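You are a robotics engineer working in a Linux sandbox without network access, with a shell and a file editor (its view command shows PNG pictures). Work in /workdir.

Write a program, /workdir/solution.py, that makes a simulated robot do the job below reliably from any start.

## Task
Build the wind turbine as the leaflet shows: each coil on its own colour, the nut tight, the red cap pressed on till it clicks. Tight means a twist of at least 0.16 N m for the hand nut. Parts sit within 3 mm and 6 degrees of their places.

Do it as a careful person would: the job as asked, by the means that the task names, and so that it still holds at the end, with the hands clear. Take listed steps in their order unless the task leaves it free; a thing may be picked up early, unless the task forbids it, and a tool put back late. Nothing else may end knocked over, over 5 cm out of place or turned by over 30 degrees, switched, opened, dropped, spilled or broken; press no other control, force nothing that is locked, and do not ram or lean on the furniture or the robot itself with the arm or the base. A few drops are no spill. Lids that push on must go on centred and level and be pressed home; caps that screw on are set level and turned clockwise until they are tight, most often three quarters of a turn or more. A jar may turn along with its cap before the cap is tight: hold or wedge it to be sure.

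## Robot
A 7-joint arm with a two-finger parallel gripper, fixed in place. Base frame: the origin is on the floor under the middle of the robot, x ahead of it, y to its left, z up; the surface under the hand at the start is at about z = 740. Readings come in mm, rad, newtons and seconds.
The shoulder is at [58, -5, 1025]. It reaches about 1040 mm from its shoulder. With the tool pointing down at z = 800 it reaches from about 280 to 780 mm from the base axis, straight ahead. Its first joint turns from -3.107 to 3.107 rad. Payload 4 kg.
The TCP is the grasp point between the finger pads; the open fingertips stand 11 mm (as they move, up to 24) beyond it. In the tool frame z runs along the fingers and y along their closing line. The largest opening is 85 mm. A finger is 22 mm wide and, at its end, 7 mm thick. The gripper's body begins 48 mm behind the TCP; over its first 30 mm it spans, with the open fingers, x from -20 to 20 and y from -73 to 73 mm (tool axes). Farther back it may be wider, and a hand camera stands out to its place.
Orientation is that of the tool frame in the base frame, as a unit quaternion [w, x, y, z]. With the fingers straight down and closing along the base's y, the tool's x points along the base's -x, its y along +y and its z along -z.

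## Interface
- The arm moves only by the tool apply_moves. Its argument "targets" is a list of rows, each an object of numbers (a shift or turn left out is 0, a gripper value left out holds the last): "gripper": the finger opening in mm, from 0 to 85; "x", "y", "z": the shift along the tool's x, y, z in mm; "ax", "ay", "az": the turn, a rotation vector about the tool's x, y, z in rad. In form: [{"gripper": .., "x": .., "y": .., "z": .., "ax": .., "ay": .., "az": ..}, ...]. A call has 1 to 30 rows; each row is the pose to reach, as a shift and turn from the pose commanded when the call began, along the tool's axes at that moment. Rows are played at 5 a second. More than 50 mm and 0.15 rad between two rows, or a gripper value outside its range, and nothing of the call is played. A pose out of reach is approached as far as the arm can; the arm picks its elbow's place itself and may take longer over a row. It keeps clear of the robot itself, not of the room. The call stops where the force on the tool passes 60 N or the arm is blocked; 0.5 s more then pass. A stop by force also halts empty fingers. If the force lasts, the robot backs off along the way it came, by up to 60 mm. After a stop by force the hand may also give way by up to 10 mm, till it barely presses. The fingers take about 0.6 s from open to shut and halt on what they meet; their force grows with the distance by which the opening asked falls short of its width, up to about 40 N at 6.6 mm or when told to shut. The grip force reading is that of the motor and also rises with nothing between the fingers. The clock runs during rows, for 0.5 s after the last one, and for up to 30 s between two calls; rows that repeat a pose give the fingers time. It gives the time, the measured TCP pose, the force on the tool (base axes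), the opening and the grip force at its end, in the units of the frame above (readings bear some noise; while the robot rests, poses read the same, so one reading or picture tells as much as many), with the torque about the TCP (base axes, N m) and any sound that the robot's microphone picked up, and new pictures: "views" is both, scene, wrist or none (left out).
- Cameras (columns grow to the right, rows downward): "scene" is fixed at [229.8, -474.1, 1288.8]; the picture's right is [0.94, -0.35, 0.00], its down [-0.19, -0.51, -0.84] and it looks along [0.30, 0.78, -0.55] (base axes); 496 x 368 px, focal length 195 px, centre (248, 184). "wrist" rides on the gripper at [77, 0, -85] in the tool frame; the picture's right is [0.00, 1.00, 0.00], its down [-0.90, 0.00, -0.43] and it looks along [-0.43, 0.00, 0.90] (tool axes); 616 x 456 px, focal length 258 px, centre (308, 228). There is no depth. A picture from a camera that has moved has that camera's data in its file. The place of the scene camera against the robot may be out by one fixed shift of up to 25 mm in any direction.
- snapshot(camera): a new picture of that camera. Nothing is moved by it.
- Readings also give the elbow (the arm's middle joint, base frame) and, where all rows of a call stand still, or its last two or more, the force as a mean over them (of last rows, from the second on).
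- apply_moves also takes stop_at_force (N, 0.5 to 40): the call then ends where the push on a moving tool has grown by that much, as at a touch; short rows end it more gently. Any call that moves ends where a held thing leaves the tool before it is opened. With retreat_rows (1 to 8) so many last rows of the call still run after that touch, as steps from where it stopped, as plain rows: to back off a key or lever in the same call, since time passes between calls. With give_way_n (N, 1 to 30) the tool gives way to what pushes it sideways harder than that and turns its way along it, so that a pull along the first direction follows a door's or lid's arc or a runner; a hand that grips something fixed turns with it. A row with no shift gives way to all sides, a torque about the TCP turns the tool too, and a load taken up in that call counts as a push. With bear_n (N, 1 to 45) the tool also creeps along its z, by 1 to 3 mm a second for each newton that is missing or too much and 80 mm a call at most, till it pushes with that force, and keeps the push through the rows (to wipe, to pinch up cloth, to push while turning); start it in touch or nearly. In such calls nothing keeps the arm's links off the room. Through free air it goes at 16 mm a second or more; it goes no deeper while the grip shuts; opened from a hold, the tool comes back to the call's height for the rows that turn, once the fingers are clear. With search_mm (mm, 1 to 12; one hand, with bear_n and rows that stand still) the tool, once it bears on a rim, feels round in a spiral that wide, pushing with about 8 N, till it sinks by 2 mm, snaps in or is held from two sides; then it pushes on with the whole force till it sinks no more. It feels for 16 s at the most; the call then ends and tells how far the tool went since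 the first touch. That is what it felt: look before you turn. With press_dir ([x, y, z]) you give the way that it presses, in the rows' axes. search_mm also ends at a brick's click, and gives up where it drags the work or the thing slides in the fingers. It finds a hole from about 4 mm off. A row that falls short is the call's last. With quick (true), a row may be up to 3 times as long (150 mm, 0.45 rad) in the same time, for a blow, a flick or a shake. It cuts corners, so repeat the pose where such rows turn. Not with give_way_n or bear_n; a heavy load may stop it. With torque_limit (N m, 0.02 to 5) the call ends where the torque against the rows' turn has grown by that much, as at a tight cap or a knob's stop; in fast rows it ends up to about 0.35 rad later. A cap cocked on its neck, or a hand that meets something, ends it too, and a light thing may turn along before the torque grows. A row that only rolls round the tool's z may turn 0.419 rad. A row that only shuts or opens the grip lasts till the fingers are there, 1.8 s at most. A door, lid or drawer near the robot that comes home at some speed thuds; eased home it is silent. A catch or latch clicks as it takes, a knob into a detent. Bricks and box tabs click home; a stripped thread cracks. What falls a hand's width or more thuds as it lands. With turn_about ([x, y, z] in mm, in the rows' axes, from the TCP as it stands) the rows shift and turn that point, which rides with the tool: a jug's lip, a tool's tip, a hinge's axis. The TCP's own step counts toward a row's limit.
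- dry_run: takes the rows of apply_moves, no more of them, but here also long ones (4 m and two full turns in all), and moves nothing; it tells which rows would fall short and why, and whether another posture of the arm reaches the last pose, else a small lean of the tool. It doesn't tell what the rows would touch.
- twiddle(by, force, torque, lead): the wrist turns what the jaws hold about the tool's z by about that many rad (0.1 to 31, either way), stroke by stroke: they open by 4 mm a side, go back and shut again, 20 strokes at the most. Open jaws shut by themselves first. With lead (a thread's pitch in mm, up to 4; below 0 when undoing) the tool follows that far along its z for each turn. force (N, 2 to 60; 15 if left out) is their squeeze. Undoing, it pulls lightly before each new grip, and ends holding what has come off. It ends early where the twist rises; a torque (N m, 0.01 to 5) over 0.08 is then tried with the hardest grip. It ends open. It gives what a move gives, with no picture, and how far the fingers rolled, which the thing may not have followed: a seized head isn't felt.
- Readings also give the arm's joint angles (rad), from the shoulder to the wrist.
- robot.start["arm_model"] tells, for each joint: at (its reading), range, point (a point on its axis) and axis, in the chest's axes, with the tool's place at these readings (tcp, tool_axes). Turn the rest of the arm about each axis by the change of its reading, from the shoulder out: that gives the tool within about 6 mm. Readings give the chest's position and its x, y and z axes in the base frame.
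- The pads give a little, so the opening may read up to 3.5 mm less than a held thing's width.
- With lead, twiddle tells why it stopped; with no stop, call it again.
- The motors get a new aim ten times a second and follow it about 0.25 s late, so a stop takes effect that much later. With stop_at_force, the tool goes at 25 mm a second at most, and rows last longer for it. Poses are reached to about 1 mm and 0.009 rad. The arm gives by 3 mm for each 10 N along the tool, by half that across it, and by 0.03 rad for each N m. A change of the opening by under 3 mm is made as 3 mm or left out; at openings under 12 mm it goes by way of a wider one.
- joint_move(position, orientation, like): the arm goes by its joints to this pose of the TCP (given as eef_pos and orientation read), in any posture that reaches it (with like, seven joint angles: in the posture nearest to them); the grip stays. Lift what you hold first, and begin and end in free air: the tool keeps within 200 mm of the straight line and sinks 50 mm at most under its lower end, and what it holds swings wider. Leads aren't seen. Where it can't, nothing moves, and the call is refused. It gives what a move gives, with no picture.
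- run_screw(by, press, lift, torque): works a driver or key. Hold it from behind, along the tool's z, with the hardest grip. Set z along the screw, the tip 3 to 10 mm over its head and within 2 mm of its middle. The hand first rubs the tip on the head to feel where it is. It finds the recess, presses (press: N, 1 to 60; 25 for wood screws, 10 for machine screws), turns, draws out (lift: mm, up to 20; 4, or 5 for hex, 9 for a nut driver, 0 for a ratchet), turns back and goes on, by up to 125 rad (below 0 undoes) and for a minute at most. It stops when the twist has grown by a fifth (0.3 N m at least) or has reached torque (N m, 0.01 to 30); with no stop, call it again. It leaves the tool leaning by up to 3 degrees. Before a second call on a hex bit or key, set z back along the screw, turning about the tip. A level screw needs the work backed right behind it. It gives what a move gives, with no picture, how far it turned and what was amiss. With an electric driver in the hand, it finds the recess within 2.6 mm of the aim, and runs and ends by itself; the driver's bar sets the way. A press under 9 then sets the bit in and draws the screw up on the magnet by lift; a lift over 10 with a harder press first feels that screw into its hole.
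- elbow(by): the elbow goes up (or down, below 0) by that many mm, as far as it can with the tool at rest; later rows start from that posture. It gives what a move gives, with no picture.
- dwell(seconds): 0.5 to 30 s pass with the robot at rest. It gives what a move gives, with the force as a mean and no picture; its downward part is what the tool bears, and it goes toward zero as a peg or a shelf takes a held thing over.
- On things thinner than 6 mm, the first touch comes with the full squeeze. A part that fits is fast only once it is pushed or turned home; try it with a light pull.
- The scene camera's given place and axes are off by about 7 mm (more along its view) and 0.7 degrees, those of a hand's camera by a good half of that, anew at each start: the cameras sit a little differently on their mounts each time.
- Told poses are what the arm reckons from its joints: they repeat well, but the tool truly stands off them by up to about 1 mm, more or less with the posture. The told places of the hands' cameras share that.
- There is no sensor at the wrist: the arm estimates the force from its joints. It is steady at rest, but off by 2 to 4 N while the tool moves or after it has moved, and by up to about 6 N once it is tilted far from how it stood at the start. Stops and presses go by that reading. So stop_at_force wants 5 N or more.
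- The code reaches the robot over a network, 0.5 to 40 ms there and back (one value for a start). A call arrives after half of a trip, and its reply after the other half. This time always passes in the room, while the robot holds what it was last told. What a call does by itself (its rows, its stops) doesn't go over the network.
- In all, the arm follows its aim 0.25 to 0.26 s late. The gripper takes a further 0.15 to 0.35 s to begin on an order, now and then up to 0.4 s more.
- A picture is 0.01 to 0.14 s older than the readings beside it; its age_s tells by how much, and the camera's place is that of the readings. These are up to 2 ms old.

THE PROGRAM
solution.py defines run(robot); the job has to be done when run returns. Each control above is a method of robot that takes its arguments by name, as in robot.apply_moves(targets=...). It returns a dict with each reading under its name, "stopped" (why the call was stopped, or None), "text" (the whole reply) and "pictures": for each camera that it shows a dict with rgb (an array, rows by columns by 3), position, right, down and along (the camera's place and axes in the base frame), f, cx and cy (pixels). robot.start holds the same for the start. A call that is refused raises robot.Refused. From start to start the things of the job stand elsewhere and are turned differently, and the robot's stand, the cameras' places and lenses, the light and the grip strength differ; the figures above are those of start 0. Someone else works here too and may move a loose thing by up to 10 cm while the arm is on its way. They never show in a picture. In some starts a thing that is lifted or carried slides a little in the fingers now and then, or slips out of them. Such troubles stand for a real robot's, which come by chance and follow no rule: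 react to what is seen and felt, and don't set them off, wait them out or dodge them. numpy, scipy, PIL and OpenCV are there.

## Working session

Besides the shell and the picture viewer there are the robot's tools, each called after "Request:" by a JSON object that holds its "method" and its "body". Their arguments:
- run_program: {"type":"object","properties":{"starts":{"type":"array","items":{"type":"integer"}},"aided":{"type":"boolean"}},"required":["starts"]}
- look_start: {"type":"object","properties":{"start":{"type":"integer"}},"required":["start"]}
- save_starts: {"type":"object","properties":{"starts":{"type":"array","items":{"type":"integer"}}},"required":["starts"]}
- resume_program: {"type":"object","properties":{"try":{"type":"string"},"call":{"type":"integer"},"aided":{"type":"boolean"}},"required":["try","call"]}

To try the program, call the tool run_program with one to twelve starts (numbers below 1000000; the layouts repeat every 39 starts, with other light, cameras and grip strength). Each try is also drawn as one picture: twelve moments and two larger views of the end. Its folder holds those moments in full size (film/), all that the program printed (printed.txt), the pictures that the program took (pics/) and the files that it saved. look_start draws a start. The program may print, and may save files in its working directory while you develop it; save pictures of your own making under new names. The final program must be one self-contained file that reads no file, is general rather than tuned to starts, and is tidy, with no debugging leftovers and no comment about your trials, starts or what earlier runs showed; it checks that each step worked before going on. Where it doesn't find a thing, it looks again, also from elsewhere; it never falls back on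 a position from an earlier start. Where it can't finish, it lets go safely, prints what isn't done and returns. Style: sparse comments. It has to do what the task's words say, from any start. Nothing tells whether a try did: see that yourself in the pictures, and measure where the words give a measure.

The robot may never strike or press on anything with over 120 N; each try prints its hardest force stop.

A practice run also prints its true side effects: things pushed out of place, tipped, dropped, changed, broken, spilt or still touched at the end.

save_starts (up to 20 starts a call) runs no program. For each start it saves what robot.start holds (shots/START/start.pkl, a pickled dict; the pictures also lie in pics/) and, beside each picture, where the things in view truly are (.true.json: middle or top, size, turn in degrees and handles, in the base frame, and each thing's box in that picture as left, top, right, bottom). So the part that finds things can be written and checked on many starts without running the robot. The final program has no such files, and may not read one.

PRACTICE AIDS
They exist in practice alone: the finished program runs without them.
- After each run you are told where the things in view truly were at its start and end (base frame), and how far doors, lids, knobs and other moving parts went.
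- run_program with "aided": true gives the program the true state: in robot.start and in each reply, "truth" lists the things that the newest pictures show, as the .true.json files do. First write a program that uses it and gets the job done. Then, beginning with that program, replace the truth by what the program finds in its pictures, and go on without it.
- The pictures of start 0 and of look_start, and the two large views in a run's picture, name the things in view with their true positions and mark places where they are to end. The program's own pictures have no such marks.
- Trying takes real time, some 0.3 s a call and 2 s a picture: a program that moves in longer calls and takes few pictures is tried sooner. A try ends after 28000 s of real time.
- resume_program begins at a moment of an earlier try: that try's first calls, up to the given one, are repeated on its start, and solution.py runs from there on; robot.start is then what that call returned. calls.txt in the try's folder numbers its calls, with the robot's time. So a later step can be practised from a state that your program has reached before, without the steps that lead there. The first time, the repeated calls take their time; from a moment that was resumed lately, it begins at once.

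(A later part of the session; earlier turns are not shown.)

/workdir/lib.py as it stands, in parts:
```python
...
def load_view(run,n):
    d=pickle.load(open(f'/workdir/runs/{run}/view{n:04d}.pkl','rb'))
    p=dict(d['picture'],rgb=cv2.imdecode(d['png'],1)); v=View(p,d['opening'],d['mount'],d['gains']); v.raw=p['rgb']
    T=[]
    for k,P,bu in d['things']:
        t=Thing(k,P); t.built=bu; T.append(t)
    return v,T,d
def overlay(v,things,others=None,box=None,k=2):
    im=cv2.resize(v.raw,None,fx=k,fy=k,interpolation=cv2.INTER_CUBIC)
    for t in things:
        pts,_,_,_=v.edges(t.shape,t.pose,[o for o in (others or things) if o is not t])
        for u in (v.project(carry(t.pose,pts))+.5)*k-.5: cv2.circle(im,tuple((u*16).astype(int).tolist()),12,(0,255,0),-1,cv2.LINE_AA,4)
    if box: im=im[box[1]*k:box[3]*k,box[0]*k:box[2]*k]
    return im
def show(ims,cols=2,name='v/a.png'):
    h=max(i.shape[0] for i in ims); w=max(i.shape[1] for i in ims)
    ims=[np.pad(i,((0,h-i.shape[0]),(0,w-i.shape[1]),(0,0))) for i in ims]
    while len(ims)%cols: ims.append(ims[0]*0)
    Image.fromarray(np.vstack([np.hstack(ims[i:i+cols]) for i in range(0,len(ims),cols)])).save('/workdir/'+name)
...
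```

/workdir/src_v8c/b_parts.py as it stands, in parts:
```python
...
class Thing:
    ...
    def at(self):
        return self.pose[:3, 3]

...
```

```bash
cd /workdir && awk -F'[][ ]' '$2>=296 && $2<=445' runs/051_start1042/log.txt | grep -v " pic \|found\|travel" | cut -c1-200
```

```text
[296 602s 655r]    sight scoop [-0.0, -0.11, 0.0, 0.0, 0.0, 0.21] 0.68 205
[298 606s 657r]    grip 6.1 38.7 [-1.3  0.1  2.8]
[299 606s 658r]    taken [-0.28, 0.42, -0.02, -0.0, -0.0, -0.19] 0.71 62
[299 606s 658r]    lift 136.5 [0. 0. 0.]
[303 614s 666r]    track pegged disc [0.49, -0.71, 0.24, 0.0, 0.0, -0.06] 0.81 63
[303 614s 666r]    hold [-0.0, 0.03, 0.17, 0.0, -0.0, -0.0] 0.97 63 6.1 
[303 614s 666r] CHECKPOINT over the seat of scoop
[305 617s 673r]    down -0.63 [-1.  -0.2  2.2] [-0.09, 0.44, -0.68, -0.15, -0.03, 0.07]
[306 618s 675r]    hold [-0.0, -0.01, 0.09, 0.0, -0.0, 0.0] 0.83 63 6.1 
[309 621s 680r]    placed scoop [-0.22, 0.28, -0.24, 0.0, 0.0, 0.08] 0.93 35
[309 621s 680r] CHECKPOINT before scoop
[309 621s 680r] plan scoop 0 9.5 [0, 0]
[311 627s 686r]    sight scoop [0.2, -0.12, 0.0, 0.0, 0.0, -0.1] 0.85 116
[313 629s 687r]    sight scoop [0.02, -0.08, 0.0, 0.0, 0.0, 0.14] 0.83 209
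[315 633s 689r]    grip 6.1 38.4 [0.6 0.8 2.4]
[316 634s 690r]    taken [-0.47, 0.38, -0.1, -0.0, 0.0, -0.25] 0.82 62
[316 634s 690r]    lift 72.06247289678588 [0. 0. 0.]
[319 639s 697r]    track pegged disc [-0.53, 1.03, 0.03, 0.0, 0.0, -0.3] 0.84 64
[319 639s 697r]    hold [0.0, 0.04, -0.02, 0.0, 0.0, 0.0] 0.94 62 6.1 
[319 639s 697r] CHECKPOINT over the seat of scoop
[321 642s 707r]    down -0.26 [-0.5 -0.7  2.2] [0.43, -0.02, -0.19, 0.23, 0.15, -0.19]
[322 643s 711r]    hold [0.0, 0.02, -0.08, -0.0, 0.0, 0.0] 0.86 62 6.1 
[325 647s 717r]    placed scoop [0.32, 0.34, -0.24, 0.0, 0.0, 0.04] 0.86 34
[325 647s 717r] CHECKPOINT before scoop
[325 647s 718r] plan scoop 0 9.7 [0, 0]
[327 653s 721r]    sight scoop [-0.38, 0.49, 0.0, 0.0, 0.0, 0.05] 0.88 113
[329 655s 723r]    sight scoop [-0.04, 0.04, 0.0, 0.0, 0.0, -0.02] 0.86 203
[331 659s 725r]    grip 6.1 38.8 [-1.2 -0.5  2. ]
[332 660s 726r]    taken [-0.04, 0.05, 0.07, -0.0, 0.0, 1.19] 0.73 61
[332 660s 726r]    lift 258.0 [0. 0. 0.]
[335 666s 743r]    track pegged disc [0.12, -0.35, 0.22, 0.0, 0.0, -0.0] 0.79 42
[335 666s 743r]    hold [0.03, 0.15, 14.07, -0.0, -0.0, -0.0] 0.46 74 6.1 
[335 666s 743r] CHECKPOINT over the seat of scoop
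[337 668s 767r] SHORT stopped in row 5: the force on the tool changed by as much as was asked; the commanded pose now lies on the row's line, as far along as the tool got
[337 668s 767r]    down 13.87 [-0.2  0.5  2. ] [-0.22, -0.0, 13.86, -0.03, 0.08, 0.33]
[338 669s 773r]    hold [0.02, -0.02, 13.76, -0.0, 0.0, -0.0] 0.45 74 6.1 
[340 670s 780r]    track pegged disc [0.15, -1.11, 0.08, 0.0, 0.0, -0.0] 0.7 53
[340 670s 780r]    hold [0.03, -0.07, 14.03, 0.0, -0.0, -0.0] 0.6 74 6.1 SLID
[340 670s 780r] CHECKPOINT over the seat of scoop
[342 673s 795r]    down 0.28 [0.7 3.  3.2] [-0.23, 0.26, 0.15, 0.33, 0.02, 0.08]
[343 674s 800r]    hold [0.0, -0.12, -0.19, -0.0, 0.0, -0.0] 0.52 74 6.1 
[346 678s 808r]    placed scoop [-0.62, 1.5, -0.1, 0.0, 0.0, 1.59] 0.81 60
[346 678s 808r] CHECKPOINT before cover disc
[346 678s 808r] plan cover disc 0 12.4 [35, 35]
[348 682s 811r]    track pegged disc [-0.49, 0.59, -0.01, 0.0, 0.0, -0.0] 0.77 39
[350 687s 813r]    sight cover disc [0.47, 0.38, 0.0, 0.0, -0.0, -0.06] 0.99 141
[352 690s 815r]    sight cover disc [-0.13, 0.07, 0.0, -0.0, 0.0, 0.0] 0.99 293
[354 694s 817r]    grip 25.2 39.8 [-0.2  2.1  3.4]
[355 694s 818r]    taken [0.83, 0.2, 0.01, 0.08, 0.0, 0.11] 0.99 130
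[355 694s 818r]    lift 168.0 [0. 0. 0.]
[359 704s 828r]    track pegged disc [0.03, 0.32, 0.05, 0.0, 0.0, 0.0] 0.77 9
[359 704s 829r]    hold [-0.03, -0.05, -0.04, -0.0, 0.0, -0.0] 0.87 130 25.2 
[359 704s 829r] CHECKPOINT over the seat of cover disc
[361 709s 844r] SHORT stopped in row 20: the force on the tool changed by as much as was asked; the commanded pose now lies on the row's line, as far along as the tool got
[361 709s 844r]    down 8.99 [-1.3 -0.9  2.4] [0.65, 0.87, 8.98, 0.22, -0.36, 0.07]
[362 710s 851r]    hold [-0.04, 0.0, -0.05, 0.0, 0.0, 0.0] 0.79 130 25.2 
[364 712s 863r]    track pegged disc [0.13, 0.45, -0.01, 0.0, 0.0, -0.0] 0.92 15
[364 712s 864r]    hold [-0.01, 0.01, -0.01, 0.0, 0.0, -0.0] 0.82 130 25.2 
[364 712s 864r] CHECKPOINT over the seat of cover disc
[366 715s 883r] SHORT stopped in row 7: the force on the tool changed by as much as was asked; the commanded pose now lies on the row's line, as far along as the tool got
[367 732s 1015r]    bear 8 {'search_mm': 3.5} [583.76   6.41 957.77] [ 2.1 -4.6  9.4] .0001, 1.0]]
[369 734s 1030r] SHORT stopped in row 3: the force on the tool changed by as much as was asked; the commanded pose now lies on the row's line, as far along as the tool got
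[369 734s 1030r]    down 7.48 [-0.9  0.1  4. ] [-0.45, 0.44, 7.22, 0.15, -1.31, -0.14]
[370 734s 1036r]    hold [-0.3, 0.27, 0.0, -0.9, -0.57, 0.52] 0.79 130 25.2 
[372 736s 1050r]    track pegged disc [-0.37, 0.04, 0.03, 0.0, 0.0, -0.0] 0.94 16
[372 736s 1050r]    hold [-0.28, 0.25, -0.04, -0.9, -0.57, 0.51] 0.82 130 25.2 
[372 736s 1050r] CHECKPOINT over the seat of cover disc
[374 739s 1061r] SHORT stopped in row 5: the force on the tool changed by as much as was asked; the commanded pose now lies on the row's line, as far along as the tool got
[375 756s 1189r]    bear 8 {'search_mm': 3.5} [583.85   5.84 957.52] [-7.8  1.2 11.3] 1.0]]
[377 758s 1205r] SHORT stopped in row 3: the force on the tool changed by as much as was asked; the commanded pose now lies on the row's line, as far along as the tool got
[377 758s 1205r]    down 7.47 [-3.1  0.2  2.5] [-0.06, 0.16, 7.47, 0.07, -0.09, -1.26]
[378 759s 1211r]    hold [-0.43, 0.44, -0.11, -1.56, -0.95, 0.68] 0.81 130 25.2 SLID
[380 761s 1230r]    track pegged disc [-0.82, -0.01, 0.01, 0.0, 0.0, 0.0] 0.9 16
[380 761s 1230r]    hold [0.02, 0.02, 0.03, -0.0, 0.0, -0.0] 0.85 130 25.2 
[380 761s 1230r] CHECKPOINT over the seat of cover disc
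[382 763s 1258r] SHORT stopped in row 5: the force on the tool changed by as much as was asked; the commanded pose now lies on the row's line, as far along as the tool got
[383 770s 1318r] SHORT stopped in row 6: it sank and bears again, or is held from two sides; the commanded pose is now the measured one
[383 770s 1318r]    bear 8 {'search_mm': 3.5} [583.     5.66 960.09] [ 1.6 -1.2  0.7] 1.0]] | stopped in row 6: it sank and bears again, or is held from two sides; the commanded pose is now the measur
[385 772s 1333r] SHORT stopped in row 4: the force on the tool changed by as much as was asked; the commanded pose now lies on the row's line, as far along as the tool got
[385 772s 1333r]    down 10.02 [ 0.2 -1.6  2.3] [-1.32, -0.0, 9.36, -0.4, -1.97, -0.51]
[386 773s 1340r]    hold [0.29, -0.39, -0.4, 0.77, 1.63, -0.54] 0.84 130 25.2 
[388 775s 1365r]    track pegged disc [-1.34, 0.09, 0.07, 0.0, 0.0, -0.0] 0.99 15
[388 775s 1365r]    hold [0.31, -0.39, -0.37, 0.83, 1.69, -0.55] 0.83 130 25.2 SLID
[388 775s 1365r] CHECKPOINT over the seat of cover disc
[390 778s 1390r] SHORT stopped in row 7: the force on the tool changed by as much as was asked; the commanded pose now lies on the row's line, as far along as the tool got
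[391 795s 1534r]    bear 8 {'search_mm': 3.5} [583.09   6.62 957.57] [-0.7 -8.8 10. ] .0002, 1.0]]
[393 797s 1548r] SHORT stopped in row 3: the force on the tool changed by as much as was asked; the commanded pose now lies on the row's line, as far along as the tool got
[393 797s 1548r]    down 7.72 [ 0.2 -0.7  2.3] [-1.21, 0.17, 7.58, 0.61, -1.07, 0.78]
[394 798s 1555r]    hold [-0.28, 0.3, 0.02, -0.71, -0.85, 0.3] 0.82 130 25.2 
[396 802s 1577r] TROUBLE the cover disc did not go down 
[398 807s 1583r]    hold [-0.24, 0.31, -0.04, -0.66, -0.95, 0.33] 0.95 130 25.2 
[398 807s 1583r] CHECKPOINT over the seat of cover disc
[400 810s 1585r]    down 0.19 [-0.4 -0.2  3.3] [-0.12, 0.14, 0.23, -0.11, 0.53, 0.13]
[401 811s 1586r]    hold [-0.04, 0.27, -0.12, -0.43, -0.34, 0.25] 0.96 130 25.2 
[404 815s 1588r]    placed cover disc [-0.7, 0.12, -0.01, 0.0, 0.0, 0.33] 0.98 150
[435 861s 1617r]    track pegged disc [-1.24, -0.37, 0.45, 0.0, 0.0, 0.0] 0.71 276
[437 865s 1619r]    track pegged disc [0.29, -0.38, -0.03, 0.0, 0.0, -7.64] 0.97 118
```

```bash
cd /workdir && cat src/c_vision.py; sed -n 218,232p src/e_plan.py
```

```text
# ---------------------------------------------------------------- seeing

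def ray_hits_cylinders(eye, points, cylinders, beyond):
    """Whether the line from the eye to each point (or on past it) goes through a cylinder."""
    d = (points - eye)[:, None, :]
    o = eye[:2] - cylinders[:, :2]
    a, b = (d[..., :2] ** 2).sum(-1) + 1e-9, (d[..., :2] * o).sum(-1)
    square = b * b - a * ((o ** 2).sum(-1) - (cylinders[:, 2] - 0.45) ** 2)
    root = np.sqrt(np.maximum(square, 0))
    dz = np.where(abs(d[..., 2]) < 1e-6, 1e-6, d[..., 2])
    low, top = (cylinders[:, 3] + 0.45 - eye[2]) / dz, (cylinders[:, 4] - 0.45 - eye[2]) / dz
    enter = np.maximum(np.maximum((-b - root) / a, np.minimum(low, top)), 0)
    leave = np.minimum(np.minimum((-b + root) / a, np.maximum(low, top)), np.where(beyond, 9.0, 1.0)[..., None])
    return ((square > 0) & (enter < leave)).any(1)


def sample(image, uv):
    if not len(uv):
        return np.zeros(uv.shape[:-1])
    where = np.float32(uv).reshape(len(uv), -1, 2)
    values = cv2.remap(image, where, None, cv2.INTER_LINEAR, borderMode=cv2.BORDER_REPLICATE)
    return values.reshape(uv.shape[:-1] + image.shape[2:])


class View:
    """A wrist picture, with the tool's pose and the camera's mounting error applied."""

    def __init__(self, picture, opening, mount, gains):
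        axes = np.c_[picture["right"], picture["down"], picture["along"]]
        self.told = frame(picture["position"], Rotation.from_matrix(axes).as_matrix())
        self.tool = self.told @ inv(LENS)
        self.f, self.centre = picture["f"], np.array([picture["cx"], picture["cy"]]) - 0.5
        self.opening = opening
        self.rgb = cv2.GaussianBlur(picture["rgb"].astype(np.float32), (0, 0), 0.6)
        self.tint(gains)
        self.remount(mount)

    def tint(self, gains):
        self.rgb *= np.float32(gains)
        self.channels = [self.rgb @ np.float32(weights) for weights in CHANNELS.values()]
        self.glare = np.clip((self.rgb.min(2) - 155) / 25, 0, 1)

    def remount(self, mount):
        self.pose = self.told @ frame(mount[:3], rot(mount[3:] / 100))
        self.eye = self.pose[:3, 3]

    def project(self, points):
        local = (points - self.eye) @ self.pose[:3, :3]
        return self.f * local[..., :2] / np.maximum(local[..., 2:], 1.0) + self.centre

    def shows(self, points, margin=1.2, beyond=False):
        """Whether points lie in the picture and clear of the hand (or, with beyond, of its backdrop too)."""
        uv = self.project(points)
        inside = ((uv > 3) & (uv < np.array(self.rgb.shape[1::-1]) - 4)).all(-1)
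        back = inv(self.tool)
        eye = carry(back, self.eye)
        d = carry(back, points) - eye
        d[abs(d) < 1e-6] = 1e-6
        for lo, hi in hand_boxes(self.opening):
            a, b = (lo - margin - eye) / d, (hi + margin - eye) / d
            enter, leave = np.minimum(a, b).max(-1), np.maximum(a, b).min(-1)
            inside &= ~((enter < leave) & (leave > 0) & (beyond | (enter < 1)))
        return inside

    def edges(self, shape, pose, others=()):
        """The shape's visible edge points (own frame), their picture normals, channels and signs."""
        eye = carry(inv(pose), self.eye)
        points, normals, tags = (shape.fallen if tilt_of(pose) > FALLEN else shape).edges(eye)
        world, outline = carry(pose, points), tags[:, 2] > 0
        seen = self.shows(world, beyond=outline) & ~ray_hits_cylinders(eye, points, shape.solids, outline)
        for thing in others:
            if gap(thing.at, pose[:3, 3]) < 300:
                alike = outline & (thing.shape is shape)
                seen &= ~ray_hits_cylinders(self.eye, world, thing.cylinders() + [0, 0, 1.5, 0, 0.5], alike)
        across = unit(normals @ pose[:3, :3].T @ self.pose[:3, :2])
        return points[seen], across[seen], tags[seen, 0].astype(int), tags[seen, 1]

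    def contrast(self, uv, across, channel, sign, width=0.75):
        """The step across each edge; uv has a row of trial places for each edge point."""
        uv, across = np.float32(uv), np.float32(across)[:, None]
        inner, outer, step = uv - across * width, uv + across * width, np.zeros(uv.shape[:-1], np.float32)
        for c in np.unique(channel):
            k = channel == c
            step[k] = sample(self.channels[c], inner[k]) - sample(self.channels[c], outer[k])
        # Sunlight bleaches a colour; any contrast will do then.
        glare = sample(self.glare, inner - 1.2 * across) * ((channel > 0) & (sign > 0))[:, None]
        if (k := glare.any(1)).any():
            change = np.linalg.norm(sample(self.rgb, inner[k]) - sample(self.rgb, outer[k]), axis=-1)
            step[k] += glare[k] * (change - step[k])
        return np.where(sign[:, None] == 0, abs(step), step * np.float32(sign)[:, None])

    def match(self, shape, pose, others, reach):
        """Pairs the shape's edge points with edges of the picture within reach pixels."""
        points, across, channel, sign = self.edges(shape, pose, others)
        uv, t = self.project(carry(pose, points)), np.arange(-reach, reach + 0.01, 0.25)
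        step = self.contrast(uv[:, None] + across[:, None] * t[:, None], across, channel, sign)
        best = (step * (1 - 0.3 * (t / reach) ** 2)).argmax(1) if len(uv) else np.zeros(0, int)
        k, i = np.clip(best, 1, len(t) - 2), np.arange(len(uv))
        before, peak, after = step[i, k - 1], step[i, k], step[i, k + 1]
        offset = t[k] + 0.25 * np.clip((before - after) / (2 * (before - 2 * peak + after) - 1e-6), -1, 1)
        good = (best == k) & (peak > 4)
        weight = np.minimum(peak[good] / 15, 1)
        return Match(self, points[good], (uv + across * offset[:, None])[good], across[good], weight, len(uv))


class Match(namedtuple("Match", "view points targets across weight visible")):
    def errors(self, pose):
        return ((self.view.project(carry(pose, self.points)) - self.targets) * self.across).sum(1)

    def met(self, pose):
        return (self.weight * (abs(self.errors(pose)) < 0.9)).sum()


Fit = namedtuple("Fit", "pose quality count")
ON_TABLE = (30, 30, 0, 0, 0, 1)


def better(likely, other):
    return other if other.quality > likely.quality + 0.15 else likely


def nudged(pose, x):
    return frame(pose[:3, 3] + x[:3], rot(x[3:]) @ pose[:3, :3])


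def agreement(views, shape, pose, others, shifts, width=1.3):
    """For each shift of a pose, how many of its edge points meet an edge; and how many are in sight."""
    score, count = np.zeros(len(shifts)), 0
    for view in views:
        points, across, channel, sign = view.edges(shape, pose, others)
        uv = view.project(carry(pose, points)[:, None] + shifts)
        score += np.tanh(view.contrast(uv, across, channel, sign, width) / 25).sum(0)
        count += len(points)
    return score, count


def search(views, shape, pose, others=(), span=6.0, turn=0.0, step=1.0, axes=np.eye(3)):
    """The best pose round a guess, on a grid of shifts along two of the axes and turns about the third."""
    ticks = [np.arange(-int(s / step), int(s / step) + 1) * step for s in np.broadcast_to(span, 2)]
    shifts = np.array(list(itertools.product(*ticks, [0]))) @ axes.T
    notch = 1.3 * step / shape.radius
    best = (-np.inf, pose)
    for a in sorted(np.arange(-int(turn / notch), int(turn / notch) + 1) * notch, key=abs):
        trial = nudged(pose, np.r_[0, 0, 0, axes[:, 2] * a])
        score, _ = agreement(views, shape, trial, others, shifts)
        if score.max() > best[0]:
            best = (score.max(), shifted(trial, shifts[score.argmax()]))
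    return best[1]


def refine(views, shape, guess, others=(), freedom=ON_TABLE, reaches=(3.5, 2, 1.5), axes=np.eye(3)):
    """Fits a shape's edges; freedom is how far it may be off along the axes and about them."""
    freedom = np.array(freedom, float)
    freedom[5] *= shape.period is not None or axes[:, 2] @ guess[:3, 2] < np.cos(FALLEN)
    free = np.eye(6)[freedom > 0] * freedom @ np.kron(np.eye(2), axes.T)
    x = np.zeros(len(free))
    for reach in reaches:
        matches = [view.match(shape, nudged(guess, x @ free), others, reach) for view in views]
        if sum(len(m.points) for m in matches) < 8:
            return Fit(guess, 0.0, sum(m.visible for m in matches))
        for _ in range(2):
            pose = nudged(guess, x @ free)
            weights = [m.weight / np.hypot(1, m.errors(pose) / (0.35 * reach)) for m in matches]

            def residuals(x):
                moved = nudged(guess, x @ free)
                return np.concatenate([m.errors(moved) * w for m, w in zip(matches, weights)] + [1.5 * x])

            x = least_squares(residuals, x, max_nfev=6).x
    pose, count = nudged(guess, x @ free), sum(m.visible for m in matches)
    return Fit(pose, sum(m.met(pose) for m in matches) / count, count)


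def colour_fits(views, kind, pose):
    """Whether a coil or the cover has its colour, by the most colourful spots in and round its bore."""
    if not (kind.endswith("coil") or kind == "cover disc"):
        return True
    spots = polar(np.arange(1, 15, 1.5)[:, None], np.arange(12) * 30 * DEG, SHAPES[kind].height)
    points = carry(pose, spots.reshape(-1, 3))
    rgb = np.vstack([sample(v.rgb, v.project(points[v.shows(points, 3)])).reshape(-1, 3) for v in views])
    weights = np.ptp(rgb, axis=1) ** 4
    red, green, blue = weights @ rgb / (weights.sum() + 1)
    HUES.append((pose[:2, 3], np.array([red, green, blue])))  #dbg
    colour = "blue" if blue > red else "yellow" if green - blue > 0.6 * (red - green) else "red"
    return red - blue > 60 if kind == "cover disc" else kind.startswith(colour)


def find_pegs(views, kind, pose):
    """Of the poses that look alike but for the pegs or the pin, the one at which the pictures show these."""
    if kind == "magnet disc":
        pegs = [polar(r, a, z) for r in (INNER_PEGS, OUTER_PEGS) for a in THIRDS for z in (11, 14, 17)]
        poses = [pose @ flat([0, 0, 0], k * 30 * DEG) for k in range(4)]
    elif kind == "pegged disc":
        pegs = [polar(INNER_PEGS, a + SHAPES[kind].pegs, z) for a in THIRDS for z in (8, 11, 14)]
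        poses = [pose, pose @ flat([0, 0, 0], 60 * DEG)]
    elif kind == "scoop" and tilt_of(pose) > FALLEN:
        pegs = [polar(SCOOP_ARC, 0.0, z) for z in (64, 66, 68)]
        poses = [pose, pose @ frame(UP * SCOOP_HEIGHT, rot([0, np.pi, 0]))]
    else:
        return pose
    pegs = (np.array(pegs)[:, None] + polar(1.5, THIRDS)).reshape(-1, 3)
    body = SHAPES[kind].solids[SHAPES[kind].solids[:, 2] != 3]
    slopes = [np.hypot(*np.gradient(v.channels[0])) for v in views]

    def roughness(trial):
        points, values = carry(trial, pegs), [0.0]
        for view, slope in zip(views, slopes):
            hidden = ray_hits_cylinders(carry(inv(trial), view.eye), pegs, body + [0, 0, 2, 0, 2], False)
            values += list(np.log1p(sample(slope, view.project(points[view.shows(points, 4) & ~hidden]))))
        return np.mean(values)

    return max(poses, key=roughness)


def calibrate(views, base, mount, all_round):
    """The camera's mounting error and the base's pose that best explain views of it, and the worst view's fit."""
    shape, x = SHAPES["base"], np.r_[mount, np.zeros(4)]
    # It takes views from all round to tell the table's height and the camera's sideways shift.
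    prior = np.r_[[0.1 if all_round else 1.0] * 2, [0.1] * 7]

    def apply(x):
        for view in views:
            view.remount(x[:6])
        return nudged(base, np.r_[x[6:8], x[8] * all_round, 0, 0, x[9] / 100])

    for reach in (3.5, 2.5, 1.5):
        pose = apply(x)
        starts = [search([v], shape, pose, (), 20, step=2) if reach > 3 else pose for v in views]
        matches = [v.match(shape, start, (), reach) for v, start in zip(views, starts)]

        def residuals(x):
            moved = apply(x)
            return np.concatenate([m.errors(moved) * m.weight for m in matches] + [x[:9] * prior])

        x = least_squares(residuals, x, loss="soft_l1", f_scale=0.4).x
    pose = apply(x)
    return x[:6], pose, min((m.met(pose) / m.visible for m in matches if m.visible > 60), default=0)


                return vacant([Seat(colour + " coil", base, flat(seat_offset(k)))
                               for k in range(6) if COLOURS[k % 3] == colour])
        if missing["bearing"] == 2:
            return [Seat("bearing", base, flat(UP * 28))]
        if plate is base:
            return [Seat("magnet disc", base, flat(UP * 40, -90 * DEG))]
        if missing["cover disc"]:
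            pegs, top = plate.shape.pegs, plate.shape.thickness
            scoops = vacant([Seat("scoop", plate, flat(polar(49, a + pegs, top), a + pegs)) for a in THIRDS])
            above = "pegged disc" if missing["pegged disc"] else "cover disc"
            return scoops or [Seat(above, plate, flat(UP * (top + SCOOP_HEIGHT), pegs))]
        return [Seat(kind, plate, flat(UP * height))
                for kind, height in (("bearing", 23), ("bush", 35), ("nut", 47), ("cap", 63)) if missing[kind]][:1]

    def clearance(self, poses, spheres, things):
```

```bash
cd /workdir && awk -F'[][ ]' '$2>=437 && $2<=560' runs/051_start1042/log.txt | grep -v " pic \|found\|travel\|SHORT" | cut -c1-170 | head -70
OMP_NUM_THREADS=1 python3 - <<'P'
exec(open('lib.py').read())
ims=[]
for n in (335,343,346,348,437):
    try: v,T,d=load_view('051_start1042',n)
    except Exception as e: print(n,e); continue
    ims.append(overlay(v,[t for t in T if t.kind=='scoop' and t.at[2]>850],T,k=2)[:,100:1132])
show(ims[:4],2)
show(ims[4:],1,'v/b.png')
P
```

```text
[437 865s 1619r]    track pegged disc [0.29, -0.38, -0.03, 0.0, 0.0, -7.64] 0.97 118
[448 895s 1672r]    stray cover disc free 0.99 [623.23 227.85 751.83] 0 -> 0.98 [623.24 227.84 751.82] 0 761
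[448 895s 1672r] SURVEY missing {}
[448 895s 1673r] CHECKPOINT before cover disc
[448 895s 1673r] plan cover disc 0 11.8 [35, 35]
[452 936s 1689r]    track pegged disc [-0.37, 0.71, -0.35, 0.0, 0.0, -0.14] 0.99 36
[454 940s 1691r]    sight cover disc [0.01, 0.22, 0.0, 0.0, -0.0, -0.07] 0.98 141
[456 942s 1693r]    sight cover disc [-0.06, 0.07, 0.0, -0.0, 0.0, 0.03] 0.99 291
[458 946s 1695r]    grip 25.2 39.1 [ 0.8 -0.5  2.2]
[459 947s 1696r]    taken [0.1, 0.21, 0.27, 0.11, 0.0, 0.15] 0.95 130
[459 947s 1696r]    lift 188.17080007269993 [0. 0. 0.]
[462 953s 1703r]    track pegged disc [0.03, 0.13, -0.04, 0.0, 0.0, -0.0] 0.76 9
[462 953s 1703r]    hold [-0.04, -0.09, -0.05, -0.0, 0.0, -0.0] 0.87 130 25.2 
[462 953s 1703r] CHECKPOINT over the seat of cover disc
[464 959s 1725r]    down 8.52 [-0.7  0.1 -0.9] [0.52, 0.29, 8.52, -0.14, 0.14, 0.07]
[465 960s 1729r]    hold [-0.26, -0.49, -0.23, 0.89, 0.04, -0.65] 0.82 130 25.2 
[467 962s 1749r]    track pegged disc [0.43, 0.49, -0.06, 0.0, 0.0, 0.0] 0.93 17
[467 962s 1749r]    hold [-0.26, -0.51, -0.21, 0.9, 0.03, -0.59] 0.83 130 25.2 
[467 962s 1749r] CHECKPOINT over the seat of cover disc
[470 975s 1857r]    bear 8 {'search_mm': 3.5} [584.77   7.59 953.51] [-3.7 -0.7  0.9] 1.0]] | stopped in row 6: it sank and bears again, or is held from two sides; the co
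[472 977s 1869r]    down 3.95 [-5.9 -1.7  8.2] [1.61, 0.8, 2.8, -2.25, 2.62, -0.11]
[473 977s 1875r]    hold [-0.11, -0.1, -0.74, -0.1, 0.86, -0.23] 0.76 130 25.2 
[475 979s 1890r]    track pegged disc [1.44, 0.82, -0.11, 0.0, 0.0, 0.31] 0.84 19
[475 979s 1890r]    hold [-0.19, -0.14, -0.73, -0.03, 0.79, -0.11] 0.8 130 25.2 
[475 979s 1890r] CHECKPOINT over the seat of cover disc
[478 999s 2042r]    bear 8 {'search_mm': 3.5} [583.63   7.51 952.31] [ 2.1 -6.9  7.9] 1.0]]
[480 1001s 2053r]    down 2.87 [ 1.7 -7.   9.5] [0.77, 0.82, 2.2, -1.8, 1.46, 3.09]
[481 1001s 2057r]    hold [-0.39, -0.34, -1.35, 0.52, 1.16, -0.63] 0.79 130 25.2 SLID
[483 1003s 2074r]    track pegged disc [0.04, 0.5, -0.2, 0.0, 0.0, 0.0] 0.81 18
[483 1003s 2075r]    hold [0.09, 0.08, 0.13, -0.0, -0.0, 0.0] 0.72 130 25.2 
[483 1003s 2075r] CHECKPOINT over the seat of cover disc
[486 1023s 2215r]    bear 8 {'search_mm': 3.5} [582.72   7.2  952.16] [-8.6 -4.9  8.3] .0001, 1.0]]
[488 1024s 2225r]    down 3.87 [-9.2 -4.9 11.8] [0.33, 0.46, 3.54, -1.33, 0.8, -0.41]
[489 1025s 2231r]    hold [-0.04, -0.38, -0.29, 0.84, 0.85, -0.61] 0.79 121 25.2 
[492 1029s 2243r]    placed cover disc [0.13, -0.75, -0.84, 0.0, 0.0, 0.38] 0.44 95
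[492 1029s 2243r] CHECKPOINT before bearing
[492 1029s 2243r] plan bearing 0 11.9 [35, 35]
[494 1033s 2245r]    sight bearing [0.59, 0.19, 0.0, 0.0, 0.0, 0.0] 0.95 56
[496 1036s 2246r]    sight bearing [0.03, -0.0, 0.0, 0.0, 0.0, 0.0] 0.81 112
[498 1040s 2249r]    grip 29.2 39.1 [-2.3 -1.1  2. ]
[499 1040s 2250r]    taken [-0.25, 0.26, 0.01, -0.0, -0.0, -0.0] 0.95 56
[499 1040s 2250r]    lift 111.0 [0. 0. 0.]
[502 1046s 2255r]    track cover disc [-0.7, -0.7, 0.2, 0.0, 0.0, 1.06] 0.43 76
[502 1046s 2255r]    track cover disc [-3.81, -7.22, 1.22, 0.0, 0.0, 3.36] 0.47 118
[502 1046s 2255r]    hold [-0.03, -0.04, -0.04, -0.0, 0.0, -0.0] 0.95 56 29.2 
[502 1046s 2255r] CHECKPOINT over the seat of bearing
[504 1048s 2262r]    down 49.53 [-0.1 -1.5  2.9] [-0.01, -0.31, 49.49, -0.22, -0.28, -0.16]
[505 1049s 2269r]    hold [-0.04, -0.04, -0.06, 0.0, 0.0, -0.0] 0.95 56 29.2 
[507 1051s 2274r]    track cover disc [0.35, 0.33, 0.34, 0.0, 0.0, 0.55] 0.62 80
[507 1051s 2274r]    hold [-0.04, -0.03, -0.06, -0.0, -0.0, -0.0] 0.95 56 29.2 
[507 1051s 2274r] CHECKPOINT over the seat of bearing
[510 1063s 2385r]    bear 8 {'search_mm': 3.5} [585.67   6.92 968.98] [-0.6 -0.7  3.2] topped in row 6: it sank and bears again, or is held from two sides; the commanded 
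[512 1064s 2397r]    down 2.74 [-2.1 -0.3  6.6] [3.78, 5.75, 2.76, 0.11, 0.01, 0.21]
[513 1065s 2402r]    hold [-0.09, -0.04, -0.12, -0.0, 0.0, 0.0] 0.79 56 29.2 
[516 1069s 2412r]    placed bearing [-0.49, -0.23, 0.01, 0.0, 0.0, 0.0] 0.2 44
[516 1069s 2412r]    track cover disc [-0.19, 1.31, 0.3, 0.0, 0.0, 2.04] 0.43 109
[516 1069s 2412r] TROUBLE the bearing is not in its place 
[534 1103s 2429r]    track cover disc [1.05, 3.84, 1.82, 0.0, 0.0, 0.03] 0.51 226
[536 1107s 2431r]    track cover disc [0.33, 0.97, -0.41, 0.0, 0.0, -2.26] 0.86 117
[536 1107s 2434r] SURVEY missing {'bearing': 1}
[536 1107s 2434r]    placed bearing [2.11, 1.11, -0.24, 0.0, 0.0, 0.0] 0.95 83
[536 1107s 2434r] CHECKPOINT before bush
[536 1107s 2435r] plan bush 0 10.2 [0, 0]
[538 1113s 2438r]    sight bush [0.24, -0.02, 0.0, 0.0, 0.0, 0.0] 0.86 63
[540 1115s 2439r]    sight bush [0.05, 0.0, 0.0, 0.0, 0.0, 0.0] 0.85 126
[542 1119s 2442r]    grip 21.8 38.9 [1.7 0.7 0.6]
[543 1120s 2443r]    taken [0.52, 0.12, 0.09, 0.0, 0.0, -0.0] 0.67 42
[543 1120s 2443r]    lift 60.0 [30.  0.  0.]
[546 1126s 2449r]    track cover disc [-0.18, 0.23, 0.19, 0.0, 0.0, 0.0] 0.73 74
[546 1126s 2449r]    hold [-0.0, -0.02, -0.99, -0.0, 0.0, 0.0] 0.28 42 21.8 
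```

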